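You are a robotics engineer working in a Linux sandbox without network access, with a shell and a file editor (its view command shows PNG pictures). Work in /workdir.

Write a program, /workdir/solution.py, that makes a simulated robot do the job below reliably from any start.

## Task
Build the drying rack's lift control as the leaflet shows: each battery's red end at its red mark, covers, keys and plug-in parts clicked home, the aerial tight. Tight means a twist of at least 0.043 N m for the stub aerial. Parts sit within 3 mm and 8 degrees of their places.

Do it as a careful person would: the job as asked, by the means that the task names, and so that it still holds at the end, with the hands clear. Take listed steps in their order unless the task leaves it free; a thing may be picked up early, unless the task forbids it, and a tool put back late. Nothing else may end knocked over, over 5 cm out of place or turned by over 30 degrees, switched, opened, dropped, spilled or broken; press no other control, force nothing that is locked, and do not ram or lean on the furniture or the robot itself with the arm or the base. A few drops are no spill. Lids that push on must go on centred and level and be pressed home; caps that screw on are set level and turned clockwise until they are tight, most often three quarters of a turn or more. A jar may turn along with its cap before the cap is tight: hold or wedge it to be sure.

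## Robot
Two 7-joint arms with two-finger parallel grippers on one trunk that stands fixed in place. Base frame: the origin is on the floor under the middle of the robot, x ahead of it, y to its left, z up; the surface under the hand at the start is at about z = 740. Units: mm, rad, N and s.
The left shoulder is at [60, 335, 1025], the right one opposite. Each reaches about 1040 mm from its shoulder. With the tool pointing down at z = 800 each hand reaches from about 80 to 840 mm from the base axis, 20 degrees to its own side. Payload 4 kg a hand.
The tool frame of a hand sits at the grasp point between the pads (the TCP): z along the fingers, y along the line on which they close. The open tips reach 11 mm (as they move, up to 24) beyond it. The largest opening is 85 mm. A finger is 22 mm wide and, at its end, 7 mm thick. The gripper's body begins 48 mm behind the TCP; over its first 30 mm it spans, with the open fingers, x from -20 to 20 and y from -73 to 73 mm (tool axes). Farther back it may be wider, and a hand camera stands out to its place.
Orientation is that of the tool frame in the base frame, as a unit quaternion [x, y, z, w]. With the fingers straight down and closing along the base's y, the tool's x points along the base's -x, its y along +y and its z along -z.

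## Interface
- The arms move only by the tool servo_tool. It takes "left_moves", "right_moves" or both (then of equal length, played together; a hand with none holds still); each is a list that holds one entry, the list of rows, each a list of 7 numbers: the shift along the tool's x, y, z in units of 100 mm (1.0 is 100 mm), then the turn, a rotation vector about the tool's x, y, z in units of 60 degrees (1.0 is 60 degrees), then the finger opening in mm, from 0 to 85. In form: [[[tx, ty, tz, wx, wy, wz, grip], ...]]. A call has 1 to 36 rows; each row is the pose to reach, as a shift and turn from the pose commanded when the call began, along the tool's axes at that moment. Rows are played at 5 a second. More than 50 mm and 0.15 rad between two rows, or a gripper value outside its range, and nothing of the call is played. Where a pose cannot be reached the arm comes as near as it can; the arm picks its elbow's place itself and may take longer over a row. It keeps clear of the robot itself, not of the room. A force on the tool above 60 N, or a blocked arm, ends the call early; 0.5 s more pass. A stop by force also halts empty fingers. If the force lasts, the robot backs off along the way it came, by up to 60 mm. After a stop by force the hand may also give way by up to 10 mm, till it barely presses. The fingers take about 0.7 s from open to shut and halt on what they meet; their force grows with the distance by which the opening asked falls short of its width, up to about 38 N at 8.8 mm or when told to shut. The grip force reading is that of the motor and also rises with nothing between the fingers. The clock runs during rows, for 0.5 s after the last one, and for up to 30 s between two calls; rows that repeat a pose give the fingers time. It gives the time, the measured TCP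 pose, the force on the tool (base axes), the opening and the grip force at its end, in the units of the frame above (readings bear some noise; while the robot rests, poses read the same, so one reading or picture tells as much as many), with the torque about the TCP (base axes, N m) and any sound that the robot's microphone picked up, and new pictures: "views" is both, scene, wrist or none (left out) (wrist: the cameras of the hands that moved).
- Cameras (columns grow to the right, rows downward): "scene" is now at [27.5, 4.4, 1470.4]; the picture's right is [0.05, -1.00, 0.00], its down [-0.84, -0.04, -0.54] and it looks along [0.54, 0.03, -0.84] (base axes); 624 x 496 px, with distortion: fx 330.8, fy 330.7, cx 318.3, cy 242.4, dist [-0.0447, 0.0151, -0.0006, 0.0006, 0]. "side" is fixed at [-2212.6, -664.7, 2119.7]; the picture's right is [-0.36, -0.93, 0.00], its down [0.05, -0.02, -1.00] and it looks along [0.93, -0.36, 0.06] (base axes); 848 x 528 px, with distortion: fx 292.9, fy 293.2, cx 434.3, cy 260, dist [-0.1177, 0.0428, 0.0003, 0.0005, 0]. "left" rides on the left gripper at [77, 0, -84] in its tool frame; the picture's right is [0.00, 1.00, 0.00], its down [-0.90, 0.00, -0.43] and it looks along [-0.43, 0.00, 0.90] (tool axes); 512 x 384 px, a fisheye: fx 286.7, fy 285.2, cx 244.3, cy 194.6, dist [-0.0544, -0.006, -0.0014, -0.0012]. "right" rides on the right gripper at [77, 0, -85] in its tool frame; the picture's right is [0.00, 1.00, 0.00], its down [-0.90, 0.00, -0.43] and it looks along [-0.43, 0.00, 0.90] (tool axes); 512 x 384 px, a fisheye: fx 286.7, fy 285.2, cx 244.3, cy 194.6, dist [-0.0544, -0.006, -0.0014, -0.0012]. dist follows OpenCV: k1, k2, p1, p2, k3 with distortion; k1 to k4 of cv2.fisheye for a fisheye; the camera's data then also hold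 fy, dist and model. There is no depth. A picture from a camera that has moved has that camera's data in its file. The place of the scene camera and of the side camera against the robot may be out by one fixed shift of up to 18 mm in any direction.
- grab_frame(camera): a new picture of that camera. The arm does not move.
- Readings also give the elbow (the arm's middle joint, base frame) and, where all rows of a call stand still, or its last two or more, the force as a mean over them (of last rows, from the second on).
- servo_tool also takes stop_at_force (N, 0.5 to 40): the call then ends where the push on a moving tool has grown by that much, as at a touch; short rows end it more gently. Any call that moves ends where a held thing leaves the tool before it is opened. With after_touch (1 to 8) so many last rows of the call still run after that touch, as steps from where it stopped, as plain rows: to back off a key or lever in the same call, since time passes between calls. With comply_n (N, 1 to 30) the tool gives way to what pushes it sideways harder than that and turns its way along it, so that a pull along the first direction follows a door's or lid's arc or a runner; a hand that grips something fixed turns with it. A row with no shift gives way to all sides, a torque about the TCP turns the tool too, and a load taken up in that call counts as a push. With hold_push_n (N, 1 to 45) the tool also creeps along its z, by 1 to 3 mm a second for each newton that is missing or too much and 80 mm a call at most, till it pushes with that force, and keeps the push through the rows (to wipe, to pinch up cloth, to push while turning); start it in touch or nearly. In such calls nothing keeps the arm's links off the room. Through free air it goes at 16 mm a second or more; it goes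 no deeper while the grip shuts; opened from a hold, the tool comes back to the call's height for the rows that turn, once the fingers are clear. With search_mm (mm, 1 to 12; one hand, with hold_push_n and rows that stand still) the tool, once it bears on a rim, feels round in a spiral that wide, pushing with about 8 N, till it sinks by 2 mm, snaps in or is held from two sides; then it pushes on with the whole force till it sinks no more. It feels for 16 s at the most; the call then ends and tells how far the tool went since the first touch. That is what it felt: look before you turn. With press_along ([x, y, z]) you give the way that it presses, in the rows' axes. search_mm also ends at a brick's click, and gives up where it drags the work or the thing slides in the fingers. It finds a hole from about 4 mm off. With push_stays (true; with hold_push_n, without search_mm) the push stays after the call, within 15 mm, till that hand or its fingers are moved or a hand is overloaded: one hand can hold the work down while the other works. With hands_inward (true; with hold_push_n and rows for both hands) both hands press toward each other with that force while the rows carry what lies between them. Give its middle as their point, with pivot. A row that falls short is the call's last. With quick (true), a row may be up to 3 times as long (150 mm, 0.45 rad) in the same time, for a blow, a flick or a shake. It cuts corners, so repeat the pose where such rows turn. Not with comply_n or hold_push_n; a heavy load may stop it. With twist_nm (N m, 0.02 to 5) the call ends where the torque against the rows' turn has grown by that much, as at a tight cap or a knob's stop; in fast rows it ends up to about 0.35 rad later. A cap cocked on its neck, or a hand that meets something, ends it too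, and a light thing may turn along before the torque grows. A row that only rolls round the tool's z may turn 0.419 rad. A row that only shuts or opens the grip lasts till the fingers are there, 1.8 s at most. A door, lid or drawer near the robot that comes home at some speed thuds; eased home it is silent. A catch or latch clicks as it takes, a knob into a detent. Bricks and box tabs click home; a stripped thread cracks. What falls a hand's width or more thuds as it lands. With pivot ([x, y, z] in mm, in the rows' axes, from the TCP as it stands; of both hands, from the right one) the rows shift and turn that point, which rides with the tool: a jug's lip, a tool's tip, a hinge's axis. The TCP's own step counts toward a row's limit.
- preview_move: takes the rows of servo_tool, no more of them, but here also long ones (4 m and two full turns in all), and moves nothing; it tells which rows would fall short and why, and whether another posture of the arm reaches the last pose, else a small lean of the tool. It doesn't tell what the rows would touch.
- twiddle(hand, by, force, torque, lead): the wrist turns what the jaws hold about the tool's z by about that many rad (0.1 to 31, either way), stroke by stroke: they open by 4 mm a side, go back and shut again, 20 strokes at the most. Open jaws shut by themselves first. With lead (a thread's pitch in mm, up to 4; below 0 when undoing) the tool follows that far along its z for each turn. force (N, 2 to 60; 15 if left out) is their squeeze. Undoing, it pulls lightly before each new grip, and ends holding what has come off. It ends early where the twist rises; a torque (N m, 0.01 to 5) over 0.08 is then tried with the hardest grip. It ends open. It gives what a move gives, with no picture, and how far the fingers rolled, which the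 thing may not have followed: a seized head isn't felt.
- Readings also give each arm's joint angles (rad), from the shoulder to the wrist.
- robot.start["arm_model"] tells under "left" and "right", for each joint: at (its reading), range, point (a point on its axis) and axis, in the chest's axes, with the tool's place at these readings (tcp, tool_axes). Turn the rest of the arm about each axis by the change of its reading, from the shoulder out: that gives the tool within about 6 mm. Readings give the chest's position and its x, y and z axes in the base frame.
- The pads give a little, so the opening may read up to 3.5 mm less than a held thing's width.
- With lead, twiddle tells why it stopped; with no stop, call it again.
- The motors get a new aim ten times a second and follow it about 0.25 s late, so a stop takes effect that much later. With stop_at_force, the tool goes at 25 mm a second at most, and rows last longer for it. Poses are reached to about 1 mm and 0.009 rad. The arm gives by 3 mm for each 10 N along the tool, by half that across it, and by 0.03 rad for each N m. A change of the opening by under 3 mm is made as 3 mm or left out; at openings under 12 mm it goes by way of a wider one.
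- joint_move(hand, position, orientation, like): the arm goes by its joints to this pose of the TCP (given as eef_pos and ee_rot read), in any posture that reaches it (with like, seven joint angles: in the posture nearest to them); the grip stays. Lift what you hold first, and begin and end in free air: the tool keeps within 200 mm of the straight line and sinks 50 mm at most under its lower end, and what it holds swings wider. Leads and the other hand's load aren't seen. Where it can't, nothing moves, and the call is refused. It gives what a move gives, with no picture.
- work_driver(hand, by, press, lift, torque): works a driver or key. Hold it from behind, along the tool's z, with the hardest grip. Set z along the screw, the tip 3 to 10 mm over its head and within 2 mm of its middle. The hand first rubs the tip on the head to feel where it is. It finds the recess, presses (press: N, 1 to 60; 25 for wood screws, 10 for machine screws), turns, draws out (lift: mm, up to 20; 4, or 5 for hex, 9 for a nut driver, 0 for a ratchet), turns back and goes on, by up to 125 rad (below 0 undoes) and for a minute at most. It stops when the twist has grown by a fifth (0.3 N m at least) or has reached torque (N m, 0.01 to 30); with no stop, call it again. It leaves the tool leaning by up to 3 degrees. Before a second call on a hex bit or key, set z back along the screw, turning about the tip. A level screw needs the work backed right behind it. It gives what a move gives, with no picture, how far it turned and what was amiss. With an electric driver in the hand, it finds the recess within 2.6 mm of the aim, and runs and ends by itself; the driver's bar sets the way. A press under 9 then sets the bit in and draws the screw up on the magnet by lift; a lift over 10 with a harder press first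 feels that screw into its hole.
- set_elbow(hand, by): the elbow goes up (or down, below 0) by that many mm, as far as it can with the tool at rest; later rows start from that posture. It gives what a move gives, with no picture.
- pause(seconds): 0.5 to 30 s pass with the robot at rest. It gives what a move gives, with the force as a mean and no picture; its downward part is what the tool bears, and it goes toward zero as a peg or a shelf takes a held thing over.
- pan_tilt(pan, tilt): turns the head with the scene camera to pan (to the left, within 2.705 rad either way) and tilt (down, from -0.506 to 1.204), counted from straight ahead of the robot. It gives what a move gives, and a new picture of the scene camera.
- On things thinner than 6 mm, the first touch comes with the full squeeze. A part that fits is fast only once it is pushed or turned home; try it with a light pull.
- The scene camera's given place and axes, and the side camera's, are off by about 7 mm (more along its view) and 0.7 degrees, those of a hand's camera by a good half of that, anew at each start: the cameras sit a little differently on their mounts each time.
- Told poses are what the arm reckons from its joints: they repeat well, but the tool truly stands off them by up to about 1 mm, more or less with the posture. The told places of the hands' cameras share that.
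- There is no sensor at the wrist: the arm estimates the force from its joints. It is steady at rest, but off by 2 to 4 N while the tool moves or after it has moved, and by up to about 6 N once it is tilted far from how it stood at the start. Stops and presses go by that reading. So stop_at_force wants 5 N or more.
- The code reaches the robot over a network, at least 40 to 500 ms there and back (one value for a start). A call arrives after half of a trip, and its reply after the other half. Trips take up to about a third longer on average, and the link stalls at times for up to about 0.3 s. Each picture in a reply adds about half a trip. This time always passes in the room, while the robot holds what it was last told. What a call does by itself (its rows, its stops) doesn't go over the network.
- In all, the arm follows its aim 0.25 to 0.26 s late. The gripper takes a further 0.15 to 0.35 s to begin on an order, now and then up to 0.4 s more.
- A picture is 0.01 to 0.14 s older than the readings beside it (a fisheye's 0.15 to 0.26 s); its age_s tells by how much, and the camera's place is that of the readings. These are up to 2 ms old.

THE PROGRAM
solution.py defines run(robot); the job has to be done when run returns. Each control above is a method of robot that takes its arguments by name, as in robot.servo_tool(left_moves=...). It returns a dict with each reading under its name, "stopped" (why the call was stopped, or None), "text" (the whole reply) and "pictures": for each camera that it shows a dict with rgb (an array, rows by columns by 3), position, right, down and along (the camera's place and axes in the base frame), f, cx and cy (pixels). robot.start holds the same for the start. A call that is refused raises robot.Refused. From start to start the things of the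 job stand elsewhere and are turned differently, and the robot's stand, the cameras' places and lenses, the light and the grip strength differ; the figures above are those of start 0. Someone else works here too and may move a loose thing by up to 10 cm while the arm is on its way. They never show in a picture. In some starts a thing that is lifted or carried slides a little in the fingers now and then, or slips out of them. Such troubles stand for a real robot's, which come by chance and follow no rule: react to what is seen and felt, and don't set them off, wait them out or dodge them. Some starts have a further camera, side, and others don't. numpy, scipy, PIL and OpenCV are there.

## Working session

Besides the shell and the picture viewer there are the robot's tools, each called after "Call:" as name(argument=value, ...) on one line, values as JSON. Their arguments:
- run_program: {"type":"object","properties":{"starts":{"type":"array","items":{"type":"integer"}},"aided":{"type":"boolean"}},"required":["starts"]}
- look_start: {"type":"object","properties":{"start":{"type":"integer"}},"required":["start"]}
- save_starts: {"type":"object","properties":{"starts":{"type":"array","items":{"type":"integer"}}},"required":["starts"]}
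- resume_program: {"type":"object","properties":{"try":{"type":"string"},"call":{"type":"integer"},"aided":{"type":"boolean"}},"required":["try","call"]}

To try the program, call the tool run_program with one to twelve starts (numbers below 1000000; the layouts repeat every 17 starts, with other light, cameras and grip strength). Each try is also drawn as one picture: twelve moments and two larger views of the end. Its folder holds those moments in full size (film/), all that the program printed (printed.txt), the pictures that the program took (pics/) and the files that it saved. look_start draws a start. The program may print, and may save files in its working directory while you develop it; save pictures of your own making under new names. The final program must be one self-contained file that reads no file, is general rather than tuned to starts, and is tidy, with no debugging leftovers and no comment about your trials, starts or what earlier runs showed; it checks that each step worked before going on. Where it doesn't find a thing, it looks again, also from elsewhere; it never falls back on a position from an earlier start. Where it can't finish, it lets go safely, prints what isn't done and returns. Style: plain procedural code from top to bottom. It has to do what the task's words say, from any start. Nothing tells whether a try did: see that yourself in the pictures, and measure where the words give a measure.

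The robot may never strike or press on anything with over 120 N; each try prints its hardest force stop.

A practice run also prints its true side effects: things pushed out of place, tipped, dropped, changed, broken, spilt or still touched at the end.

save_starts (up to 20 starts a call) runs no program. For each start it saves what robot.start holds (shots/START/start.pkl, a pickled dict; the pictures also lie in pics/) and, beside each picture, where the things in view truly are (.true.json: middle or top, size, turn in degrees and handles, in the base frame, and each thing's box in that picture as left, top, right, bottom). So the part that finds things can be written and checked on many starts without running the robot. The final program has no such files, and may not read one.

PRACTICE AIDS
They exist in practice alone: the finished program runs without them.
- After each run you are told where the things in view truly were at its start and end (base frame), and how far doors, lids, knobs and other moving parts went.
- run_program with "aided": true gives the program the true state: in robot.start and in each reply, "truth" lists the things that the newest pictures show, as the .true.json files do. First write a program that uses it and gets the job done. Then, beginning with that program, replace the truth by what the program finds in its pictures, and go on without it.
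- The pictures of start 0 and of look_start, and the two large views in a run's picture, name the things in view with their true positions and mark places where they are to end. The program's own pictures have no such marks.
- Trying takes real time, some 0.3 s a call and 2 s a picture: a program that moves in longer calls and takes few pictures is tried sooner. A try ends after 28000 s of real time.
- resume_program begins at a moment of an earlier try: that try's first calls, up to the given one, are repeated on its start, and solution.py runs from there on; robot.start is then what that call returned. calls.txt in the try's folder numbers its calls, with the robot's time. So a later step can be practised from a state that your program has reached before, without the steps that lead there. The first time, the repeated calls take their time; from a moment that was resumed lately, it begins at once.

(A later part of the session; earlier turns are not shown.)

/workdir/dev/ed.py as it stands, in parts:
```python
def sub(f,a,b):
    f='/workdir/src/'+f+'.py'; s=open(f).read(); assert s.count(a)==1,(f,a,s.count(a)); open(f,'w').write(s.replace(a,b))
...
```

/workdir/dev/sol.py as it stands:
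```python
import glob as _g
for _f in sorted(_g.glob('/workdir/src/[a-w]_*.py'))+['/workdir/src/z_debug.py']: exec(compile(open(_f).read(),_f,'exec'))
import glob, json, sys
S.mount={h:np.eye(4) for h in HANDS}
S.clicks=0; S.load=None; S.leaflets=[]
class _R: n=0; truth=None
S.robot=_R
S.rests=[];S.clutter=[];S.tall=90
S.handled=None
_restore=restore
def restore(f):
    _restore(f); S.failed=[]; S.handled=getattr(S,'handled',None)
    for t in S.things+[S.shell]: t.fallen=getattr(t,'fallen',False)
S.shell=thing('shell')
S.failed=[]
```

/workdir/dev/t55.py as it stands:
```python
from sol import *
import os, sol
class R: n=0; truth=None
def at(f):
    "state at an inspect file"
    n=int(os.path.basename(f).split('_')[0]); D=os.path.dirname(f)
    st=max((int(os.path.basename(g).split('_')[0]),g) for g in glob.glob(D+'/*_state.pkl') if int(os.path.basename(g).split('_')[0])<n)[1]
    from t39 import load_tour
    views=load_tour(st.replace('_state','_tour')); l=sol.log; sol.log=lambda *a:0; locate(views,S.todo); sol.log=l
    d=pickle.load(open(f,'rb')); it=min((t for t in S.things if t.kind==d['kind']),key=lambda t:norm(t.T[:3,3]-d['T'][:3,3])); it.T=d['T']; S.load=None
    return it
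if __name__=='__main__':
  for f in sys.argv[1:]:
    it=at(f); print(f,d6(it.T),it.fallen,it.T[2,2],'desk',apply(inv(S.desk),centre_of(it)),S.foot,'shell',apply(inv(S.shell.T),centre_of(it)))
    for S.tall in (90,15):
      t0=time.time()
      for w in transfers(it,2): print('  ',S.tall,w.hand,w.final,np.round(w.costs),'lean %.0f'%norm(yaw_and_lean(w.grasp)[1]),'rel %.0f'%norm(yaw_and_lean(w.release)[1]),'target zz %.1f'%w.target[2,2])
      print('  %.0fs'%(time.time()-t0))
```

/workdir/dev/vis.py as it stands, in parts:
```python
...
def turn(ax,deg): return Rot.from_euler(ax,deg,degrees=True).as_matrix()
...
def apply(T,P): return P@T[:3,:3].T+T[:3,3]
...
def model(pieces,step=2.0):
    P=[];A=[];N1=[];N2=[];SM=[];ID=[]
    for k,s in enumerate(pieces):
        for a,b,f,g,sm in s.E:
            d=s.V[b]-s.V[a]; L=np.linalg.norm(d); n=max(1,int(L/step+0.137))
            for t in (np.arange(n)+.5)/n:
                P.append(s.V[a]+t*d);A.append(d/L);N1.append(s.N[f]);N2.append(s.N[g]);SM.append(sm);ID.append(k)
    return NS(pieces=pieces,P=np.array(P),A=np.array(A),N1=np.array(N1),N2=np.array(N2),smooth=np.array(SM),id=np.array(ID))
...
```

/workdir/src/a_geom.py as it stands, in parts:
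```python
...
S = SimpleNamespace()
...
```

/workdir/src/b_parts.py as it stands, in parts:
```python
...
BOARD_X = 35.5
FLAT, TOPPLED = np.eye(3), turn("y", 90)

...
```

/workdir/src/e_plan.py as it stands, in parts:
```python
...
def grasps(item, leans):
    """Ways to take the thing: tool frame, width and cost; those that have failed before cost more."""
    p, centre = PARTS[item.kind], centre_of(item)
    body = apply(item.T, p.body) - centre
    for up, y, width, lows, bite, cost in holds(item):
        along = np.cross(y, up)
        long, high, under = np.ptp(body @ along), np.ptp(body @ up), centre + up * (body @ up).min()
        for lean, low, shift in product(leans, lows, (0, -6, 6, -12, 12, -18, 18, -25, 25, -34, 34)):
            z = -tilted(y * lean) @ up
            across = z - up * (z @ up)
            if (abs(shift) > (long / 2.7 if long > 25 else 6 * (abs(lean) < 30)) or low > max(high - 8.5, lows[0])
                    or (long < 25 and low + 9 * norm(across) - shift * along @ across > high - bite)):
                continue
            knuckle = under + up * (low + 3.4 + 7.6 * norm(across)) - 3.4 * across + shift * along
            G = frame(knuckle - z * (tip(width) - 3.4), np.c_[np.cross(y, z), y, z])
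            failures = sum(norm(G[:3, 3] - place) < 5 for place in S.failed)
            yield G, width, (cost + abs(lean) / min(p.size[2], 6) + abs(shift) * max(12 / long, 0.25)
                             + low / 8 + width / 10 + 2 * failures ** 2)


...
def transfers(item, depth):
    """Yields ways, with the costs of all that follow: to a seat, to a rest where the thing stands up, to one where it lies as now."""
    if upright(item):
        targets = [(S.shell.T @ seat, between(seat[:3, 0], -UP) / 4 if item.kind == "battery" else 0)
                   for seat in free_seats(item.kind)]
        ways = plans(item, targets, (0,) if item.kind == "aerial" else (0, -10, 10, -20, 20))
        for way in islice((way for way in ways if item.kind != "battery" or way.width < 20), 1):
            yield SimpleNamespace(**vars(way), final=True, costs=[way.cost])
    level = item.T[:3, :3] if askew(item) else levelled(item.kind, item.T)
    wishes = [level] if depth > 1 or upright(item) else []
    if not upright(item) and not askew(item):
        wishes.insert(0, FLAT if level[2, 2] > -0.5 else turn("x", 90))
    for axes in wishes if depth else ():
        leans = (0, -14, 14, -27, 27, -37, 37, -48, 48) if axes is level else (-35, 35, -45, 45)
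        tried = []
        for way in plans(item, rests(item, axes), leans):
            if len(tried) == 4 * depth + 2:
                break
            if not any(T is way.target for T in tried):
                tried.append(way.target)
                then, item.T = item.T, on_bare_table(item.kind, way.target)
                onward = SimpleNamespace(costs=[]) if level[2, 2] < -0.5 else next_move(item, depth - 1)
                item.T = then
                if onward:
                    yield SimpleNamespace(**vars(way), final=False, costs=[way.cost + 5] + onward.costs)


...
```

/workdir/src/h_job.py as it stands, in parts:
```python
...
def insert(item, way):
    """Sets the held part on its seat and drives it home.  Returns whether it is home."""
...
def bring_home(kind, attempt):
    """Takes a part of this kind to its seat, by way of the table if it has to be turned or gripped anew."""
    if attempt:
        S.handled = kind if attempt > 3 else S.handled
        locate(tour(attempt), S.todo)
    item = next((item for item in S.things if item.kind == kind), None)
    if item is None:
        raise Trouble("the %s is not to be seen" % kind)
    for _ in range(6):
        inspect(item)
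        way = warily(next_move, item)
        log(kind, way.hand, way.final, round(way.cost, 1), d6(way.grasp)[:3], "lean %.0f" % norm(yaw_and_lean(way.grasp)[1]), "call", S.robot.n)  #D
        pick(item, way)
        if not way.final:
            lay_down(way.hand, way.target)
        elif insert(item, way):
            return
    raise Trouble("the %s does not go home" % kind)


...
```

```bash
cd /workdir; cat src/c_vision.py src/d_arm.py src/f_room.py
```

```text
# ---------------------------------------------------------------- pictures

# Each colour runs from its dull to its glossy look (see hues), and has a width.
COLOURS = {
    "table": ((0, 0, -0.25), (0, 0, 0.05), 0.03),
    "beige": ((0.16, 0.08, 0.1), (0.16, 0.08, 0.5), 0.025),
    "white": ((0.11, 0.11, 0.2), (0.14, 0.13, 1.1), 0.04),
    "grey": ((0.07, 0.19, -0.6), (0.08, 0.2, -0.05), 0.035),
    "black": ((0.03, 0.05, -1.5), (0.1, 0.16, -0.55), 0.05),
    "red": ((1.3, 0.06, -0.8), (0.5, 0.12, 0.05), 0.09),
    "green": ((-0.55, -0.42, -0.9), (-0.17, -0.11, -0.15), 0.06),
    "blue": ((-0.38, 0.7, -0.7), (-0.07, 0.36, 0.1), 0.08),
    "yellow": ((0.28, -1.15, -0.5), (0.17, -0.3, 0.4), 0.08),
    "orange": ((0.95, -0.75, -0.6), (0.55, -0.35, 0.1), 0.08),
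    "purple": ((0.44, 0.76, -0.5), (0.21, 0.37, 0), 0.06),
}


def tip(opening):
    """How far the finger tips reach beyond the grasp point."""
    return np.sqrt(57.15 ** 2 - (opening / 2 - 5) ** 2) - 32.7


def finger_pieces(opening):
    z = tip(opening)
    return [piece for s in (-1, 1) for piece in (box(0, s * (opening / 2 + 3.4), 23.5, 8.5, z - 40, z + 1),
                                                 box(0, s * (opening / 2 + 11), 22, 12, z - 60, z - 5))]


def finger_faces(opening):
    """The light sides of the two finger tips, which face the camera."""
    faces = [mark(rect(19.8 - tip(opening), s * (opening / 2 + 4.5), 34.5, 5.2), 10.5) for s in (-1, 1)]
    return model(placed(faces, frame(axes=turn("y", 90))), 1.0)


def table_tint(logs):
    """The two colour ratios of the light green top, which is the commonest green thing in view."""
    tints = logs[logs[..., 2] > 4, :2]
    green, level = -tints.mean(1), 0.1
    for _ in range(8):
        level = (np.percentile(green, 10) + np.median(green[green >= min(level, green.max())])) / 2
    return np.median(tints[green >= level], 0)


def hues(hand, image):
    """Per pixel the logarithms of red / green, blue / green and brightness, less those of the table nearby."""
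    r, g, b = np.log(image + 4).transpose(2, 0, 1)
    logs = np.dstack([r - g, b - g, (r + g + b) / 3])
    smooth = cv2.blur(logs, (5, 5))
    if hand not in S.tint:
        S.tint[hand] = table_tint(smooth)
    tint = S.tint[hand]
    for reach in (0.07, 0.05):
        bare = (norm(smooth[..., :2] - tint, axis=2) < reach) & (smooth[..., 2] > 3.6)
        tint = np.median(smooth[bare, :2], 0) if bare.any() else tint
    bare = cv2.erode(bare.astype(np.float32), np.ones((5, 5)))[..., None] + 1e-6
    small = cv2.resize(np.dstack([logs * bare, bare]), None, fx=0.25, fy=0.25, interpolation=cv2.INTER_AREA)
    near = sum(cv2.GaussianBlur(small, (0, 0), width) * weight for width, weight in ((2.5, 1), (8, 0.02), (30, 0.0004)))
    return logs - cv2.resize(near[..., :3] / near[..., 3:], logs.shape[1::-1])


def odds(values):
    """Per pixel and colour, from 0 to 1, how well that colour fits."""
    fits = []
    for dull, glossy, width in COLOURS.values():
        scale = np.float32([1 / width, 1 / width, 0.3 / width])
        line, off = np.float32(np.subtract(glossy, dull)) * scale, (values - np.float32(dull)) * scale
        off -= np.clip(off @ line / (line @ line), 0, 1)[..., None] * line
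        fits.append(1 / (1 + off ** 2 @ np.float32([0.5, 0.5, 0.5])) ** 2)
    fits = dict(zip(COLOURS, fits / np.maximum(np.max(fits, 0), 0.05)))
    return {**fits, "black": np.maximum(fits["black"], 0.6 * fits["grey"]), "grey": np.maximum(fits["grey"], 0.5 * fits["black"])}


def make_view(hand, picture, tool, opening):
    axes = Rotation.from_matrix(np.array([picture[k] for k in ("right", "down", "along")]).T).as_matrix()
    image = cv2.GaussianBlur(picture["rgb"].astype(np.float32), (0, 0), 0.6)
    return SimpleNamespace(hand=hand, picture=picture, told=frame(picture["position"], axes), tool=tool, opening=opening,
                           image=image, odds=odds(hues(hand, image)), screens=placed(finger_pieces(opening), tool))


def camera(view):
    return view.told @ S.mount[view.hand]


def project(view, T, points):
    """Pixels of points that are given in the frame T."""
    c, p = apply(inv(camera(view)) @ T, points), view.picture
    r = np.hypot(c[..., 0], c[..., 1])
    angle = np.arctan2(r, c[..., 2])
    scale = angle * np.polyval([*p["dist"][::-1], 1], angle ** 2) / np.maximum(r, 1e-9)
    return np.stack([p["cx"] + p["f"] * c[..., 0] * scale, p["cy"] + p["fy"] * c[..., 1] * scale], -1)


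def sample(image, uv, mode=cv2.INTER_CUBIC):
    return cv2.remap(image, uv.astype(np.float32), None, mode, borderMode=cv2.BORDER_REPLICATE)


def in_picture(view, uv):
    h, w = view.image.shape[:2]
    centred = np.abs(uv - [w / 2, h / 2])
    return (centred[..., 0] < w / 2 - 6) & (centred[..., 1] < h / 2 - 6) & (norm(centred, axis=-1) < 270)


def outline(view, m, T):
    """The model's edge points that the view shows: their indices, pixels and normals."""
    eye = camera(view)[:3, 3]
    i = visible(m, apply(inv(T), eye))
    i = i[~hidden(view.screens, eye, apply(T, m.P[i]))]
    i = i[in_picture(view, project(view, T, m.P[i]))]
    uv = project(view, T, m.P[i])
    return i, uv, unit(project(view, T, m.P[i] + 0.2 * m.along[i]) - uv)[:, ::-1] * [1, -1]


def find_edges(view, m, T, reach):
    """For each edge point the image edge within reach pixels, with the normal and a weight."""
    i, uv, n = outline(view, m, T)
    if len(i) == 0:
        return i, uv, n, np.zeros(0)
    s = np.arange(-reach - 1, reach + 1.01, 0.5)
    line = uv[:, None] + s[:, None] * n[:, None]
    profile = sum(sample(view.image, line + k * (n[:, None, ::-1] * [1, -1])) for k in (-1.2, 0, 1.2)) / 3
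    slope = norm(profile[:, 2:] - profile[:, :-2], axis=2)
    before, at, after, s = slope[:, :-2], slope[:, 1:-1], slope[:, 2:], s[2:-2]
    peak = (at >= after) & (at > before)
    k = np.arange(len(i)), np.argmax(peak * np.sqrt(at) * np.exp(-(s / reach) ** 2), 1)
    a, b, c = before[k], at[k], after[k]
    offset = s[k[1]] + 0.25 * np.clip((a - c) / np.minimum(a - 2 * b + c, -1e-6), -2, 2)
    return i, uv + offset[:, None] * n, n, peak[k] * b ** 2 / (b ** 2 + 100)


def adjust(scene, spread, reaches, x=None):
    """Fits unknowns x, known to about their spread; scene(x) lists (view, model, frame).

    Returns x and the share of edge points that found their edge.
    """
    x, prior = np.zeros(len(spread)) if x is None else x, np.diag(1 / np.array(spread, float) ** 2)
    for reach in reaches:
        found = [find_edges(view, m, T, reach) for view, m, T in scene(x)]
        weight = np.concatenate([f[3] for f in found])
        misses = [np.concatenate([((project(view, T, m.P[i]) - uv) * n).sum(1)
                                  for (view, m, T), (i, uv, n, _) in zip(scene(x + dx), found)])
                  for dx in np.vstack([0 * x, 1e-3 * np.eye(len(x))])]
        J, step = (np.array(misses[1:]) - misses[0]).T / 1e-3, 0 * x
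        for _ in range(8):
            miss = misses[0] + J @ step
            JW = J.T * weight / (1 + (miss / max(0.6, reach / 5)) ** 2)
            step = -np.linalg.solve(JW @ J + prior, JW @ misses[0] + prior @ x)
        x = x + step
    return x, (weight * (np.abs(miss) < 1)).sum() / max(len(miss), 1)


def fit(views, m, T, spread, reaches=(8, 6, 4, 3, 2), axes=np.eye(3)):
    """The frame near T at which the model matches; spread is for shifts and turns along the axes."""
    centre = frame(apply(T, m.P.mean(0)), axes)
    local = inv(centre) @ T
    x, share = adjust(lambda x: [(view, m, centre @ nudge(x) @ local) for view in views], spread, reaches)
    return centre @ nudge(x) @ local, share


# ---------------------------------------------------------------- the arms

UPPER_ARM, FOREARM, WRIST = 421.0, 314.0, 309.5
EYE = np.array([77.0, 0.0, -84.0])
TABLE, HOVER = 740.0, 45.0
HOME = np.array([320.0, 320.0])


def take(reply):
    """Keeps the readings of a reply."""
    S.reply = reply
    S.clicks += any(line.startswith("heard") and "snap" in line for line in reply["text"].split("\n"))
    S.tool = {h: frame(reply[h + "_eef_pos"], Rotation.from_quat(reply[h + "_ee_rot"]).as_matrix()) for h in HANDS}
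    return reply


def opening(hand):
    return S.reply[hand + "_grip_width"]


def posture(hand, T):
    """The arm at a tool pose with its elbow up: its spare reach, its wrist's bend and roll."""
    shoulder = np.array(S.reply["chest position"]) + np.array([60, 335 * SIDE[hand], 0]) @ S.reply["chest axes"]
    wrist = T[:3, 3] - WRIST * T[:3, 2]
    span, line = norm(wrist - shoulder), unit(wrist - shoulder)
    along = min((UPPER_ARM ** 2 - FOREARM ** 2 + span ** 2) / (2 * span), UPPER_ARM)
    elbow = shoulder + along * line + np.sqrt(UPPER_ARM ** 2 - along ** 2) * unit(UP - line * line[2])
    back = (elbow - wrist) @ T[:3, :3]
    inward = np.cross(np.cross(elbow - shoulder, wrist - elbow), wrist - elbow)
    return SimpleNamespace(shoulder=shoulder, elbow=elbow, wrist=wrist, spare=UPPER_ARM + FOREARM - span, span=span,
                           ahead=(elbow - shoulder)[:2] @ unit(line[:2]), bend=between(back, -UP),
                           flex=90 - between(inward, T[:3, 2]), roll=heading(back) % 360, bearing=heading(line))


def tool_axes(yaw, lean=(0, 0, 0)):
    return tilted(lean) @ turn("z", yaw) @ DOWN


def yaw_and_lean(T):
    lean = swing(-UP, T[:3, 2])
    return heading(-(tilted(-lean) @ T[:3, 0])), lean


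def glide(start, end, step=40.0, roll=0.0):
    """Poses from start to end; of the two ways to turn, the one nearer to roll is taken."""
    (yaw0, lean0), (yaw1, lean1) = yaw_and_lean(start), yaw_and_lean(end)
    change, shift = roll + wrap(yaw1 - yaw0 - roll), end[:3, 3] - start[:3, 3]
    n = int(max(norm(shift) / step, (abs(change) + norm(lean1 - lean0)) / 7.5)) + 1
    return [frame(start[:3, 3] + t * shift, tool_axes(yaw0 + t * change, lean0 + t * (lean1 - lean0)))
            for t in np.arange(1, n + 1) / n]


def winding(hand, goal):
    """By how much the tool has to yaw to get to the goal without the wrist passing its stop."""
    now = 180 - SIDE[hand] * np.degrees(S.reply[hand + "_joint angles"][6])
    yaws = []
    for T, roll in ((S.aim[hand], now), (goal, posture(hand, goal).roll)):
        rough = roll + posture(hand, T).bearing
        yaws.append(rough + wrap(yaw_and_lean(T)[0] - rough))
    return yaws[1] - yaws[0]


def play(hand, poses, grip=None, **options):
    """Moves the tool through the poses.  The commanded pose isn't told: it is reckoned, and drawn toward the measured one."""
    S.grip[hand] = S.grip[hand] if grip is None else float(np.clip(grip, 0, 85))
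    for k in range(0, len(poses), 36):
        steps = [inv(S.aim[hand]) @ T for T in poses[k:k + 36]]
        rows = [[*map(float, np.r_[T[:3, 3] / 100, rotvec(T[:3, :3]) / 60]), S.grip[hand]] for T in steps]
        reply = take(S.robot.servo_tool(**{hand + "_moves": [rows]}, views="none", **options))
        aim = S.aim[hand] @ steps[-1]
        off = inv(aim) @ S.tool[hand]
        off = np.r_[off[:3, 3], rotvec(off[:3, :3])]
        lost = reply["stopped"] or ("out of reach" in reply["text"] and (norm(off[:3]) > 2.5 or norm(off[3:]) > 1.5))
        S.aim[hand] = S.tool[hand] if lost else aim if options else aim @ nudge(off / 2)
        if S.load and hand == S.hand and (opening(hand) < 6 or "left the tool" in (reply["stopped"] or "")):
            item, S.load = S.load, None
            raise Trouble("the %s slipped out" % item.kind)
        if lost:
            break
    return reply


def move(hand, *poses, grip=None, step=40.0, rest=0, **options):
    """Moves straight from pose to pose, then rests for so many rows."""
    rows = [S.aim[hand]]
    for T in poses:
        rows += glide(rows[-1], T, step)
    return play(hand, rows[1:] + rows[-1:] * rest, grip, **options)


def off_wall(points):
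    return S.wall - apply(inv(S.desk), np.array(points))[..., 1]


def raise_elbow(hand):
    """Brings the elbow back up if it has strayed far, or toward the wall."""
    top, elbow = posture(hand, S.tool[hand]).elbow, S.reply[hand + "_elbow"]
    if norm(top - elbow) > 80 or off_wall(elbow) < min(off_wall(top) - 30, 190):
        take(S.robot.set_elbow(hand=hand, by=100))
        S.aim[hand] = S.tool[hand]


def steer(hand, poses, grip=None):
    """Plays the poses; where the elbow could swing into the wall, only a few at a time."""
    while poses:
        raise_elbow(hand)
        walled = off_wall(posture(hand, S.tool[hand]).shoulder) < 500
        n = max(int((off_wall(S.reply[hand + "_elbow"]) - 70) / 30), 1) if walled else len(poses)
        play(hand, glide(S.aim[hand], poses[0]) + poses[1:n], grip)
        poses = poses[n:] if norm(S.aim[hand] - poses[:n][-1]) < 6 else []


def snap(hand):
    picture = S.robot.grab_frame(camera=hand)["pictures"][hand]
    return make_view(hand, picture, S.tool[hand], opening(hand))


def begin(robot):
    S.robot, S.clicks, S.table = robot, 0, TABLE
    take(robot.start)
    S.aim = dict(S.tool)
    S.grip = {h: 85.0 for h in HANDS}
    S.mount = {h: np.eye(4) for h in HANDS}
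    S.tint, S.hand, S.load, S.held, S.handled = {}, None, None, None, None
    S.shell, S.todo, S.taken, S.things = thing("shell"), list(ORDER), [], []
    S.rests, S.clutter, S.tall, S.failed = [], [], 90, []


# ---------------------------------------------------------------- the table

def spread_out(view, images, points):
    """The images' values at a grid of points, and where the view shows them."""
    uv, eye = project(view, np.eye(4), points), camera(view)[:3, 3]
    seen = in_picture(view, uv)
    seen[seen] = ~hidden(view.screens, eye, points[seen])
    return np.array([sample(image, uv, cv2.INTER_LINEAR) for image in images]), seen


def largest(mask):
    n, labels, stats, _ = cv2.connectedComponentsWithStats(mask.astype(np.uint8), connectivity=4)
    return labels == 1 + np.argmax(stats[1:, cv2.CC_STAT_AREA]) if n > 1 else mask


def lattice(T, xs, ys, z=0.0):
    return apply(T, np.stack([*np.meshgrid(xs, ys), np.full((len(ys), len(xs)), z)], -1))


def find_desk(views):
    """Finds the table's front edge and ends, and how deep it is up to the leaflets."""
    points = lattice(frame(UP * S.table), np.arange(0, 1100, 4), np.arange(-800, 800, 4))
    top, known = np.zeros((2, *points.shape[:2]), bool)
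    for view in views:
        (bare,), seen = spread_out(view, [view.odds["table"]], points)
        top, known = top | (seen & (bare > 0.7)), known | seen
    top = largest(cv2.morphologyEx(np.uint8(top), cv2.MORPH_OPEN, np.ones((3, 3))))
    rim = points[top & (cv2.dilate((known & ~top).astype(np.uint8), np.ones((3, 3))) > 0)]
    best = (0, 0, 0)
    for yaw in range(-180, 1):
        front = np.percentile(points[top] @ turn("z", yaw)[:, 1], 0.3)
        best = max(best, ((np.abs(rim @ turn("z", yaw)[:, 1] - front) < 10).sum(), yaw, front))
    S.desk = flat(0, 0, S.table, best[1]) @ frame((0, best[2], 0))
    x, y, _ = apply(inv(S.desk), points[top]).T
    S.ends = np.percentile(x, [0.3, 99.7])
    S.foot = np.percentile([y[np.abs(x - at) < 6].max(initial=0) for at in np.arange(*S.ends, 10)], 40)
    S.wall = S.foot + 120
    S.leaflets = backdrop([(-1500, 1500)])


def backdrop(spans):
    """The wall, and the leaflets that lean on it over these spans of the table."""
    leaning = S.desk @ frame((0, S.foot - 4, 0), turn("x", -22))
    return (placed([box(0, S.wall + 140, 4000, 300, -500, 1500)], S.desk)
            + placed([box((a + b) / 2, 75, b - a, 150, 0, 330) for a, b in spans], leaning))


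def vantage(point, distance, dislike, hands=HANDS):
    """The hand and the pose from which to look at the point; dislike(ray, roll) rates each way."""
    sight, found, S.tall = turn("y", -14)[:, 2], [], 90
    leans = [(0, 0, 0)] + [turn("z", a)[:, 0] * b for a in range(0, 360, 45) for b in (12, 24, 38)]
    for yaw, lean in product(range(0, 360, 30), leans):
        axes = tool_axes(yaw, lean)
        T = frame(point - axes @ (EYE + sight * distance), axes)
        found += [(worry(ease(hand, T)) + dislike(axes @ sight, posture(hand, T).roll) + 2 * (hand != S.hand), hand, T)
                  for hand in hands]
    balls, blocks = hand_balls(85), obstacles()
    for cost, hand, T in sorted(found, key=lambda way: way[0]):
        if cost < 40 and min(gap(balls, T, blocks), height(balls, T)) > 15:
            return hand, T
    return None, None


def look_from(hand, T):
    use(hand)
    travel(hand, T, grip=85)
    return snap(hand)


def tour(attempt):
    """Pictures from above, all along the table; the wrist's roll changes from one to the next, the places with each attempt."""
    xs = np.arange(S.ends[0] + 70 + 40 * (attempt // 2 % 3), S.ends[1], 125)
    stations = [(x, S.foot * (0.42, 0.68)[k % 2], 0) for k, x in enumerate(xs, attempt)]
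    stations = apply(S.desk, np.array([(S.ends[0] + 40, S.foot * 0.85, 0)] + stations))
    views = []
    for hand in sorted(HANDS, key=lambda hand: hand != S.hand):
        for point, wish in zip(stations, cycle((250, 110))):
            _, T = vantage(point, 270, lambda ray, roll: between(ray, -UP) ** 2 / 25 + abs(roll - wish) / 8, [hand])
            if T is not None and SIDE[hand] * T[1, 3] > -130:
                with suppress(Trouble):
                    views.append(look_from(hand, T))
    if len(views) < 3:
        raise Trouble("the table cannot be looked over")
    if LOG and attempt: keep_tour(views)  #D
    return views


def draw_back():
    """Draws both hands toward the chest.  Returns pictures from before and after."""
    views = [make_view(hand, S.reply["pictures"][hand], S.tool[hand], opening(hand)) for hand in HANDS]
    for hand in HANDS:
        start = S.aim[hand]
        move(hand, frame((410, SIDE[hand] * 150, S.table + 260), start[:3, :3]), grip=85, rest=2)
        views.append(snap(hand))
    return views
```

```bash
cd /workdir; cat dev/ed.py dev/t53.py dev/t39.py; cat src/z_debug.py; ls runs/039_start84 | grep -i -E "tour|wheel"; grep -n -E "wheel|TROUBLE" runs/039_start84/log.txt | tail -30
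```

```text
def sub(f,a,b):
    f='/workdir/src/'+f+'.py'; s=open(f).read(); assert s.count(a)==1,(f,a,s.count(a)); open(f,'w').write(s.replace(a,b))
def fn(f,name,new):
    "replace a whole top-level function"
    import re
    f='/workdir/src/'+f+'.py'; s=open(f).read()
    m=re.search(r'^def %s\(.*?(?=^\S|\Z)'%name,s,re.S|re.M); assert m,name
    body=m.group(0); tail=body[len(body.rstrip('\n')):]
    open(f,'w').write(s[:m.start()]+(new.strip('\n')+tail if new.strip() else '')+s[m.end():])
from t39 import *
import sol
for f in sys.argv[2:]:
    views=load_tour(f); t0=time.time(); kind=sys.argv[1]
    sol.log=lambda *a: print(*a) if a[1]==kind else None
    print(f); locate(views,S.todo); print('%.0fs'%(time.time()-t0))
from sol import *
def load_tour(f):
    restore(f.replace('_tour','_state')); d=pickle.load(open(f,'rb')); S.robot.truth=d['truth']; return unpack(d['views'])
def mosaic(views,T,z=15,w=130,h=60,scale=3):
    pts=lattice(T,np.arange(-w,w,1/scale),np.arange(h,-h,-1/scale),z); tot=0; W=1e-6
    for v in views:
        (a,b,c),seen=spread_out(v,[v.image[...,k] for k in (2,1,0)],pts)
        wt=seen*np.maximum(unit(camera(v)[:3,3]-pts)[...,2],0)**10; tot=tot+np.dstack([a,b,c])*wt[...,None]; W=W+wt
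    return np.uint8(255*(np.clip(tot/W[...,None],0,255)/255)**.7)
if __name__=='__main__':
    ims=[]
    for f in sys.argv[1:]:
        views=load_tour(f); ims.append(mosaic(views,S.shell.T,scale=2.3)); print(f,len(views),len(views_of(views,S.shell.T)))
    cv2.imwrite('../pics/v.jpg',grid(ims,2))

# ---- development only
import pickle, time
np.set_printoptions(precision=2, suppress=True, linewidth=170)
LOG = open("log.txt", "a") if __name__ != "sol" else None
def log(*a):
    if LOG: print(*a, file=LOG, flush=True)
    else: print(*a)
def say(*a):
    print(*a)
    if LOG: log(*a)
def d6(T): return np.r_[T[:3, 3], rotvec(T[:3, :3])]
def overlay(view, items, centre, wmm=80, W=400, H=400, gamma=.65):
    C = camera(view); c = np.array(centre, float); a = c - C[:3, 3]; d = norm(a); a /= d
    r = unit(C[:3, 0] - a * (C[:3, 0] @ a)); dn = np.cross(a, r)
    u, w = np.meshgrid((np.arange(W) - W / 2) * wmm / W, (np.arange(H) - H / 2) * wmm / W)
    im = sample(view.picture["rgb"][..., ::-1].copy(), project(view, np.eye(4), c + u[..., None] * r + w[..., None] * dn))
    im = (255 * (im / 255.) ** gamma).astype(np.uint8)
    for k, (m, T) in enumerate(items):
        P = apply(T, m.P[outline(view, m, T)[0]]) - C[:3, 3]
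        for x, y in np.stack([P @ r, P @ dn], 1) * (d / (P @ a))[:, None] * W / wmm + [W / 2, H / 2]:
            if abs(x) < 1e4 and abs(y) < 1e4: cv2.circle(im, (int(x * 16), int(y * 16)), 14, [(0, 255, 255), (255, 0, 255), (255, 255, 0)][k % 3], -1, cv2.LINE_AA, 4)
    return im
def grid(ims, n):
    ims = list(ims)
    while len(ims) % n: ims.append(ims[0] * 0)
    return np.vstack([np.hstack(ims[i:i + n]) for i in range(0, len(ims), n)])
def keep(name, view, **more):
    pickle.dump(dict(pic=view.picture, hand=view.hand, tool=view.tool, grip=view.opening, mount=S.mount[view.hand], **more), open(name + ".pkl", "wb"))
def loadv(f, hand=None):
    d = pickle.load(open(f, "rb"))
    v = make_view(d.get("hand", hand), d["pic"], d["tool"] if "tool" in d else frame(*d["pose"]), d["grip"]); v.d = d; v.name = f
    return v
def odd_lines(r):
    return [l[:150] for l in r["text"].split("\n") if not l.startswith(("clock", "left_", "right_", "chest", "head pan", "left joints allow", "right joints allow", "hardest", "stops so far"))]
def state(hand, tag=""):
    r = S.reply
    say(tag, S.tool[hand][:3, 3], "off", S.tool[hand][:3, 3] - S.aim[hand][:3, 3], "F", r[hand + "_contact_force"], "M", r[hand + "_moment"], "g", opening(hand), r[hand + "_finger_force"], [l[:12] if l.startswith("stopped") else l for l in odd_lines(r)])
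class Spy:
    def __init__(self, robot): self.robot = robot; self.start = robot.start; self.Refused = robot.Refused; self.n = 0; self.truths = []; self.truth = None
    def __getattr__(self, name):
        def call(**k):
            r = getattr(self.robot, name)(**k); self.n += 1
            if r.get("truth"): self.truth = r["truth"]; self.truths.append(r["truth"])
            h = "left" if "left_moves" in k else "right" if "right_moves" in k else k.get("hand")
            brief = {a: b for a, b in k.items() if not a.endswith("_moves") and a != "views"}
            if h and h + "_eef_pos" in r:
                log("  #%d" % self.n, name[:5], h[0], len(k[h + "_moves"][0]) if name == "servo_tool" else "", brief or "", r[h + "_eef_pos"], "F", r[h + "_contact_force"], "g", r[h + "_grip_width"], "el", [round(x) for x in r[h + "_elbow"]], "q", np.round(r[h + "_joint angles"], 1), *odd_lines(r))
            else: log("  #%d" % self.n, name, brief)
            return r
        return call
TRUE_KIND = {"control back shell": "shell", "battery": "battery", "circuit board": "board", "radio module": "radio", "buzzer": "buzzer", "control face plate": "plate",
             "battery cover": "cover", "dimmer wheel": "wheel", "stub aerial": "aerial", **{c + " key cap": c for c in KEY_X}}
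def true_frame(t):
    kind = TRUE_KIND[t["name"]]; c = np.array(t["centre"], float)
    if kind == "battery": return frame(c, turn("z", t["yaw"]) @ turn("y", 90))
    R = turn("z", t["yaw"]) @ turn("y", t["tilt"] if t["tilt"] > 45 else 0)
    h = PARTS[kind].high[2]
    return frame(c - R[:, 2] * h / 2, R)

def from_truth(truth):
    S.table = 740.; S.things = []; S.fixtures = []; S.taken = []; S.hand = None; S.held = None; seen = set()
    for t in truth:
        key = (t["name"], tuple(t["centre"]))
        if key in seen: continue
        seen.add(key)
        if t["name"] in TRUE_KIND:
            it = thing(TRUE_KIND[t["name"]], true_frame(t)); S.things.append(it)
            if it.kind == "shell": S.shell = it
        elif t["name"] == "control leaflet":
            F = flat(*t["centre"][:2], 740, t["yaw"]); S.desk = F @ frame((0, -63 - 290, 0)); S.wall = 290 + 126; S.ends = (-260, 600)
            S.fixtures += placed([box(0, 47, 2000, 106, 0, 330)], F @ frame((0, -63, 0), turn("x", -23))) + placed([box(0, 205, 3000, 300, -500, 1500)], F)
        elif "leaflet" not in t["name"]:
            S.fixtures += placed([box(0, 0, *t["size"][:2], -t["size"][2] / 2, t["size"][2] / 2)], flat(*t["centre"], t["yaw"]))
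    for it in S.things:
        if it.kind != "battery" and it.T[2, 2] > .99 and abs(it.T[2, 3] - 740) < 1.5: it.T[2, 3] = 740

def dump(name="state"):
    d = {k: v for k, v in vars(S).items() if k != "robot"}
    d["reply"] = {k: v for k, v in d["reply"].items() if k != "pictures"}
    pickle.dump(d, open(name + ".pkl", "wb"))
def restore(f):
    vars(S).update(pickle.load(open(f, "rb")))

def pack(views): return [dict(hand=v.hand, picture=v.picture, tool=v.tool, opening=v.opening) for v in views]
def unpack(L): return [make_view(**d) for d in L]

def true_error(item, T):
    L = [t for t in (S.robot.truth or []) if TRUE_KIND.get(t["name"]) == item.kind]
    if not L: return ""
    p = PARTS[item.kind]; c = apply(T, (p.low + p.high) / 2); t = min(L, key=lambda t: norm(c - t["centre"]))
    return "ERR %s tilt %s" % (np.round(c - t["centre"], 1), t["tilt"])
def show(tag, views, item, T, score, before=None):
    before = item.T if before is None else before; c = PARTS[item.kind].centre
    R = views[0].tool[:3, :3] if tag == "hold" else np.eye(3)
    log(" ", tag, item.kind, "%.2f" % score, "shift", (apply(T, c) - apply(before, c)) @ R, "turn", rotvec(T[:3, :3] @ before[:3, :3].T) @ R, "z %.1f" % (T[2, 3] - S.table), true_error(item, T))
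    if not views or not LOG: return
    name = "%03d_%s_%s" % (S.robot.n, tag, item.kind)
    cv2.imwrite(name + ".jpg", grid([overlay(v, [(item.model, T)], apply(T, c), max(70, PARTS[item.kind].size.max() * 1.3), 400, 320) for v in views], len(views)))
    pickle.dump(dict(views=pack(views), screens=[v.screens for v in views], kind=item.kind, T=T, before=before, mount=S.mount, tint=S.tint, table=S.table, truth=S.robot.truth, todo=S.todo, taken=S.taken), open(name + ".pkl", "wb"))
def keep_tour(views):
    pickle.dump(dict(views=pack(views), truth=[t for L in S.robot.truths[-len(views):] for t in L]), open("%03d_tour.pkl" % S.robot.n, "wb")); dump("%03d_state" % S.robot.n)
    S.robot.truth = [t for L in S.robot.truths[-len(views):] for t in L]
def mark_step():
    log("STEP", S.todo[0], S.robot.n); dump("state%02d" % (len(ORDER) - len(S.todo)))
_run = run
def run(robot):
    t0 = time.process_time()
    try: _run(Spy(robot))
    finally: dump(); say("calls", S.robot.n, "clock", S.reply["clock"], "cpu %.0f" % (time.process_time() - t0))
1002_hold_wheel.jpg
1002_hold_wheel.pkl
1006_hold_wheel.jpg
1006_hold_wheel.pkl
1020_hold_wheel.jpg
1020_hold_wheel.pkl
1034_hold_wheel.jpg
1034_hold_wheel.pkl
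1048_hold_wheel.jpg
1048_hold_wheel.pkl
1108_tour.pkl
1123_inspect_wheel.jpg
1123_inspect_wheel.pkl
1131_relocate_wheel.jpg
1131_relocate_wheel.pkl
1135_hold_wheel.jpg
1135_hold_wheel.pkl
1139_hold_wheel.jpg
1139_hold_wheel.pkl
1278_tour.pkl
135_tour.pkl
1556_tour.pkl
308_tour.pkl
438_tour.pkl
679_tour.pkl
791_inspect_wheel.jpg
791_inspect_wheel.pkl
793_relocate_wheel.jpg
793_relocate_wheel.pkl
797_hold_wheel.jpg
797_hold_wheel.pkl
840_tour.pkl
853_inspect_wheel.jpg
853_inspect_wheel.pkl
860_relocate_wheel.jpg
860_relocate_wheel.pkl
909_tour.pkl
919_inspect_wheel.jpg
919_inspect_wheel.pkl
921_relocate_wheel.jpg
921_relocate_wheel.pkl
925_hold_wheel.jpg
925_hold_wheel.pkl
928_hold_wheel.jpg
928_hold_wheel.pkl
971_tour.pkl
990_inspect_wheel.jpg
990_inspect_wheel.pkl
998_relocate_wheel.jpg
998_relocate_wheel.pkl
1531:  engage wheel [-0.25  0.25] [ 0.16  0.06 11.51] 0
1536:  engage wheel [-0.75  0.  ] [-0.84 -0.24 11.41] 0
1541:  engage wheel [-0.25  0.75] [-0.64  0.26 11.81] 0
1547:  hold wheel 0.54 shift [-0.07  0.06  0.07] turn [ 0.03  0.13 -0.01] z 56.6 ERR [ 0.7  0.  -0.2] tilt 1
1552:  engage wheel [0.25 1.  ] [ 0.97  0.84 11.85] 0
1557:  engage wheel [ 0. -1.] [ 0.47 -0.96 11.45] 0
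1562:  engage wheel [-0.25  1.  ] [ 0.37  0.24 11.35] 0
1567:  engage wheel [-0.25  1.25] [ 0.07  1.04 11.15] 0
1573:  hold wheel 0.53 shift [-0.03  0.06  0.55] turn [-0.02  0.23 -0.02] z 56.9 ERR [-0.3 -0.7 -0.9] tilt 0
1578:  engage wheel [-0.5 -1. ] [-0.45 -1.17 10.9 ] 0
1583:  engage wheel [ 1.5  -0.25] [ 1.85 -0.37  9.9 ] 0
1588:  engage wheel [-1.  1.] [-0.35  0.83  7.3 ] 0
1593:  engage wheel [-1.5  0.5] [-1.85 -0.27  7.5 ] 0
1599:  hold wheel 0.51 shift [-0.05  0.15 -0.18] turn [-0.02  0.19 -0.01] z 56.7 ERR [-0.4  0.3 -1.1] tilt 0
1604:  engage wheel [-1.25  1.  ] [-0.94  0.26  7.6 ] 0
1609:  engage wheel [ 1.   -0.75] [ 1.66 -0.84  7.7 ] 0
1614:  engage wheel [-1.25  1.25] [-1.24  0.96  7.6 ] 0
1619:  engage wheel [-1.   -1.25] [-0.94 -1.64  7.6 ] 0
1621:TROUBLE the wheel does not go in
1685:  locate wheel 0.65 [500.62  -6.36 740.07   0.    -0.   -28.34]
1710:  inspect wheel 0.52 shift [ 0.17 -0.06 -0.08] turn [156.77 -88.45   0.  ] z 14.4 ERR [-0.2 -0.4  0.2] tilt 0
1711:  dimple wheel 0.00 0.12
1712:wheel left True 2.6 [500.79  -6.42 768.22] lean 0 call 1123
1722:  relocate wheel 0.52 shift [ 0.46 -0.33 -0.  ] turn [ 0.   -0.   -0.67] z -0.0 ERR [ 0.3 -0.7  0.2] tilt 0
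1728:  hold wheel 0.39 shift [ 0.49 -0.18  0.  ] turn [ 0.03  0.11 -0.01] z -0.0 ERR [ 0.1 -1.3 -0.8] tilt 0
1735:  hold wheel 0.51 shift [-0.18  0.2  -0.66] turn [-0.04  0.64 -0.01] z 57.7 ERR [ 0.1 -1.3 -0.1] tilt 0
1740:  engage wheel [0. 0.] [ 0.36 -0.65  1.98] 0
1742:  press wheel [ 0.16 -0.35  0.78] 1
1884:TROUBLE DROP yellow
2290:TROUBLE DROP blue
```

```bash
cd /workdir/dev; export OMP_NUM_THREADS=1 OPENBLAS_NUM_THREADS=1; grep -n -E "on shell|TROUBLE|^wheel|inspect wheel|locate (wheel|shell)" ../runs/039_start84/log.txt | sed -n 1,60p
cat > e60.py <<'EOF'
from ed import *
sub('e_plan','''        long, high, under = np.ptp(body @ along), np.ptp(body @ up), centre + up * (body @ up).min()
''','''        bottom = ((apply(item.T, item.model.P) - centre) @ up).min()
        long, high, under = np.ptp(body @ along), (body @ up).max() - bottom, centre + up * bottom
''')
sub('e_plan','''        wishes.insert(0, FLAT if level[2, 2] > -0.5 else turn("x", 90))''','''        wishes.insert(0, FLAT if level[2, 2] > -0.5 else ON_EDGE)''')
sub('e_plan','''SimpleNamespace(costs=[]) if level[2, 2] < -0.5 else''','''SimpleNamespace(costs=[]) if axes is ON_EDGE else''')
sub('b_parts','''FLAT, TOPPLED = np.eye(3), turn("y", 90)''','''FLAT, TOPPLED, ON_EDGE = np.eye(3), turn("y", 90), turn("x", 90)''')
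sub('h_job','''    item = next((item for item in S.things if item.kind == kind), None)
''','''    item = min((item for item in S.things if item.kind == kind), key=lambda item: norm(item.T[:2, 3] - S.shell.T[:2, 3]),
               default=None)
''')
EOF
python3 e60.py; python3 t55.py ../runs/039_start68/452_inspect_buzzer.pkl; ls ../runs/039_start82/*inspect_buzzer.pkl | head -3
```

```text
67:  locate shell 0.46 [584.08  53.03 740.29   0.01   0.03 -46.35]
78:  locate shell 0.57 [583.7   53.35 739.99   0.     0.01 -46.61]
85:  locate wheel 0.56 [ 732.79 -323.42  740.04    0.     -0.    -46.6 ]
138:TROUBLE DROP battery
200:  locate shell 0.46 [583.53  53.66 739.93   0.     0.01 -46.55]
206:  on shell battery 0.62 [546.88 110.07 757.42  34.1   77.37 -40.91] ERR [-0.1  1.1 -0.6] tilt 9
208:  locate wheel 0.65 [ 732.88 -323.75  740.05    0.     -0.    -47.  ]
266:  relocate shell 0.37 shift [ 0.32  0.02 -0.05] turn [-0.    0.   -0.06] z -0.1 ERR [-0.1 -0.3  0.4] tilt 0
329:  relocate shell 0.53 shift [ 0.5   1.29 -0.06] turn [-0.   -0.   -0.66] z -0.2 ERR [-0.7 -0.9  0.3] tilt 0
393:TROUBLE DROP board
455:  locate shell 0.17 [582.54  54.02 739.98  -0.    -0.01 -47.35]
459:  on shell board 0.49 [604.09  27.42 757.11   0.34  -0.24 -46.31] ERR [ 0.  -0.6 -0.5] tilt 0
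461:  locate wheel 0.62 [ 732.86 -323.9   740.06    0.     -0.    -45.46]
514:  relocate shell 0.34 shift [ 0.14  0.98 -0.01] turn [-0.    0.    0.16] z -0.0 ERR [-0.3  0.   0.5] tilt 0
563:  relocate shell 0.25 shift [ 0.95 -1.08 -0.01] turn [0.   0.   0.04] z -0.1 ERR [ 0.  -0.8  0.4] tilt 0
607:TROUBLE the radio slipped out
666:  locate shell 0.44 [582.73  54.4  739.98   0.01  -0.   -47.29]
670:  locate wheel 0.61 [ 732.69 -323.8   740.06    0.     -0.    -45.11]
869:  relocate shell 0.48 shift [ 0.28 -0.25  0.  ] turn [-0.   -0.01 -0.15] z -0.0 ERR [-1.   0.1  0.5] tilt 0
923:  relocate shell 0.39 shift [ 0.59 -0.25  0.14] turn [-0.01 -0.01  0.32] z 0.1 ERR [0.1 0.2 0.6] tilt 0
956:TROUBLE the plate slipped out
1012:  locate shell 0.47 [583.99  54.   739.94   0.     0.01 -47.31]
1015:  locate wheel 0.63 [ 732.82 -323.75  740.06    0.     -0.    -47.15]
1063:  relocate shell 0.36 shift [0.11 0.77 0.04] turn [0.   0.   0.15] z -0.0 ERR [0.1 0.8 0.5] tilt 0
1154:  relocate shell 0.75 shift [ 0.49  0.46 -0.  ] turn [-0.   -0.    0.05] z -0.0 ERR [0.1 0.  0.5] tilt 0
1195:  inspect wheel 0.48 shift [ 0.63  0.68 -0.04] turn [-0.    0.   -1.27] z 0.0 ERR [ 0.5 -0.1  0.2] tilt 0
1197:wheel right True 4.0 [ 733.45 -323.07  768.25] lean 0 call 791
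1201:  relocate wheel 0.48 shift [-0.03 -0.23 -0.  ] turn [-0.   -0.    0.28] z 0.0 ERR [ 0.4 -0.3  0.2] tilt 0
1212:TROUBLE DROP wheel
1267:  locate shell 0.57 [584.39  51.98 739.99  -0.     0.   -48.03]
1268:  locate wheel 0.29 [1116.56 -382.26  749.96   86.43   56.32  -86.43]
1269:  on shell wheel 0.31 [ 592.06   63.27  782.46 -169.39   47.74   11.33] ERR [-22.7  63.    0.3] tilt 180
1292:  inspect wheel 0.25 shift [-0.36  0.35  0.58] turn [-0.83 -6.   -0.63] z 43.1 ERR [-23.1  63.3   0.9] tilt 180
1294:wheel left False 16.8 [581.91  48.05 795.96] lean 49 call 853
1304:  relocate wheel 0.33 shift [-0.17  0.86 -0.  ] turn [ 0.   -0.   -1.62] z 43.1 ERR [-23.2  64.2   0.9] tilt 180
1312:TROUBLE the wheel slipped out
1369:  locate shell 0.13 [ 523.7    83.23  740.07    0.     -0.   -165.73]
1370:  locate wheel 0.62 [634.43 -80.21 740.05   0.    -0.   -29.37]
1389:  inspect wheel 0.60 shift [ 0.4   0.63 -0.08] turn [160.47 -81.53   0.  ] z 14.4 ERR [-0.2  0.4  0.2] tilt 0
1391:wheel right True 3.3 [634.83 -79.59 768.2 ] lean 0 call 919
1395:  relocate wheel 0.55 shift [-0.43  0.32 -0.  ] turn [0.   0.   1.42] z -0.0 ERR [-0.6  0.7  0.2] tilt 0
1408:  relocate shell 0.06 shift [-0.03  0.92 -0.  ] turn [ 0.    0.   -2.88] z 0.1 ERR [-0.3 -4.8 -8.4] tilt 17
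1409:TROUBLE the shell is not where it was
1467:  locate shell 0.13 [ 523.77   88.37  740.05   -0.      0.   -170.26]
1468:  locate wheel 0.66 [515.5  -22.09 740.01  -0.    -0.   -27.88]
1496:  inspect wheel 0.62 shift [-0.01 -0.3  -0.03] turn [157.16 -87.75   0.  ] z 14.4 ERR [-0.5 -0.4  0.2] tilt 0
1498:wheel left True 2.9 [515.5  -22.39 768.22] lean 0 call 990
1508:  relocate wheel 0.58 shift [ 0.71 -0.5  -0.  ] turn [ 0.  -0.  -0.4] z -0.0 ERR [ 0.2 -0.9  0.2] tilt 0
1522:  relocate shell 0.14 shift [0.76 1.01 0.  ] turn [ 0.   -0.    1.55] z 0.1 ERR [ 0.5  0.4 -8.4] tilt 17
1548:  relocate shell 0.14 shift [1.57 0.36 0.  ] turn [ 0.   -0.    0.37] z 0.1 ERR [ 2.1  0.7 -7.4] tilt 16
1574:  relocate shell 0.13 shift [ 0.02 -0.38  0.  ] turn [-0.   -0.    0.36] z 0.1 ERR [ 2.1  0.4 -7.4] tilt 16
1600:  relocate shell 0.37 shift [-2.06  2.12 -0.01] turn [ 0.   0.  -0.3] z 0.0 ERR [ 0.1 -0.5  0.5] tilt 0
1621:TROUBLE the wheel does not go in
1684:  locate shell 0.51 [ 524.13   91.89  740.06   -0.04   -0.   -168.23]
1685:  locate wheel 0.65 [500.62  -6.36 740.07   0.    -0.   -28.34]
1710:  inspect wheel 0.52 shift [ 0.17 -0.06 -0.08] turn [156.77 -88.45   0.  ] z 14.4 ERR [-0.2 -0.4  0.2] tilt 0
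1712:wheel left True 2.6 [500.79  -6.42 768.22] lean 0 call 1123
1722:  relocate wheel 0.52 shift [ 0.46 -0.33 -0.  ] turn [ 0.   -0.   -0.67] z -0.0 ERR [ 0.3 -0.7  0.2] tilt 0
1736:  relocate shell 0.61 shift [ 0.13 -0.7  -0.05] turn [0.   0.01 0.04] z 0.0 ERR [ 0.3 -0.8  0.5] tilt 0
1808:  relocate shell 0.65 shift [ 0.34 -0.27 -0.04] turn [-0.   -0.    0.05] z -0.1 ERR [ 0.5 -0.6  0.4] tilt 0
../runs/039_start68/452_inspect_buzzer.pkl [369.77   0.03 749.9  -52.36 172.22   0.  ] True -0.9999999999924819 desk [261.44  60.67   4.9 ] 316.78383797157335 shell [ -88.8  -202.32    4.83]
   90 right False [30.] lean 35 rel 55 target zz 0.0
   90 right False [32.] lean 35 rel 55 target zz 0.0
   90 right False [38.] lean 35 rel 55 target zz 0.0
   90 right False [38.] lean 35 rel 55 target zz 0.0
   90 right False [40.] lean 35 rel 55 target zz 0.0
   90 right False [40.] lean 35 rel 55 target zz 0.0
   90 right False [41.] lean 35 rel 55 target zz 0.0
   90 right False [43.] lean 35 rel 55 target zz 0.0
   90 right False [44.] lean 35 rel 55 target zz 0.0
   90 left False [ 8. 18.] lean 0 rel 0 target zz -1.0
   90 left False [ 8. 18.] lean 0 rel 0 target zz -1.0
   90 left False [ 8. 18.] lean 0 rel 0 target zz -1.0
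   90 left False [ 8. 18.] lean 0 rel 0 target zz -1.0
   90 left False [ 8. 20.] lean 0 rel 0 target zz -1.0
   90 left False [ 8. 20.] lean 0 rel 0 target zz -1.0
   90 left False [ 8. 29.] lean 0 rel 0 target zz -1.0
  3s
   15 right False [30.] lean 35 rel 55 target zz 0.0
   15 right False [32.] lean 35 rel 55 target zz 0.0
   15 right False [38.] lean 35 rel 55 target zz 0.0
   15 right False [38.] lean 35 rel 55 target zz 0.0
   15 right False [40.] lean 35 rel 55 target zz 0.0
   15 right False [40.] lean 35 rel 55 target zz 0.0
   15 right False [41.] lean 35 rel 55 target zz 0.0
   15 right False [43.] lean 35 rel 55 target zz 0.0
   15 right False [44.] lean 35 rel 55 target zz 0.0
   15 left False [ 8. 18.] lean 0 rel 0 target zz -1.0
   15 left False [ 8. 18.] lean 0 rel 0 target zz -1.0
   15 left False [ 8. 18.] lean 0 rel 0 target zz -1.0
   15 left False [ 8. 18.] lean 0 rel 0 target zz -1.0
   15 left False [ 8. 20.] lean 0 rel 0 target zz -1.0
   15 left False [ 8. 20.] lean 0 rel 0 target zz -1.0
   15 left False [ 8. 29.] lean 0 rel 0 target zz -1.0
  3s
../runs/039_start82/1031_inspect_buzzer.pkl
../runs/039_start82/1065_inspect_buzzer.pkl
../runs/039_start82/1101_inspect_buzzer.pkl
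```

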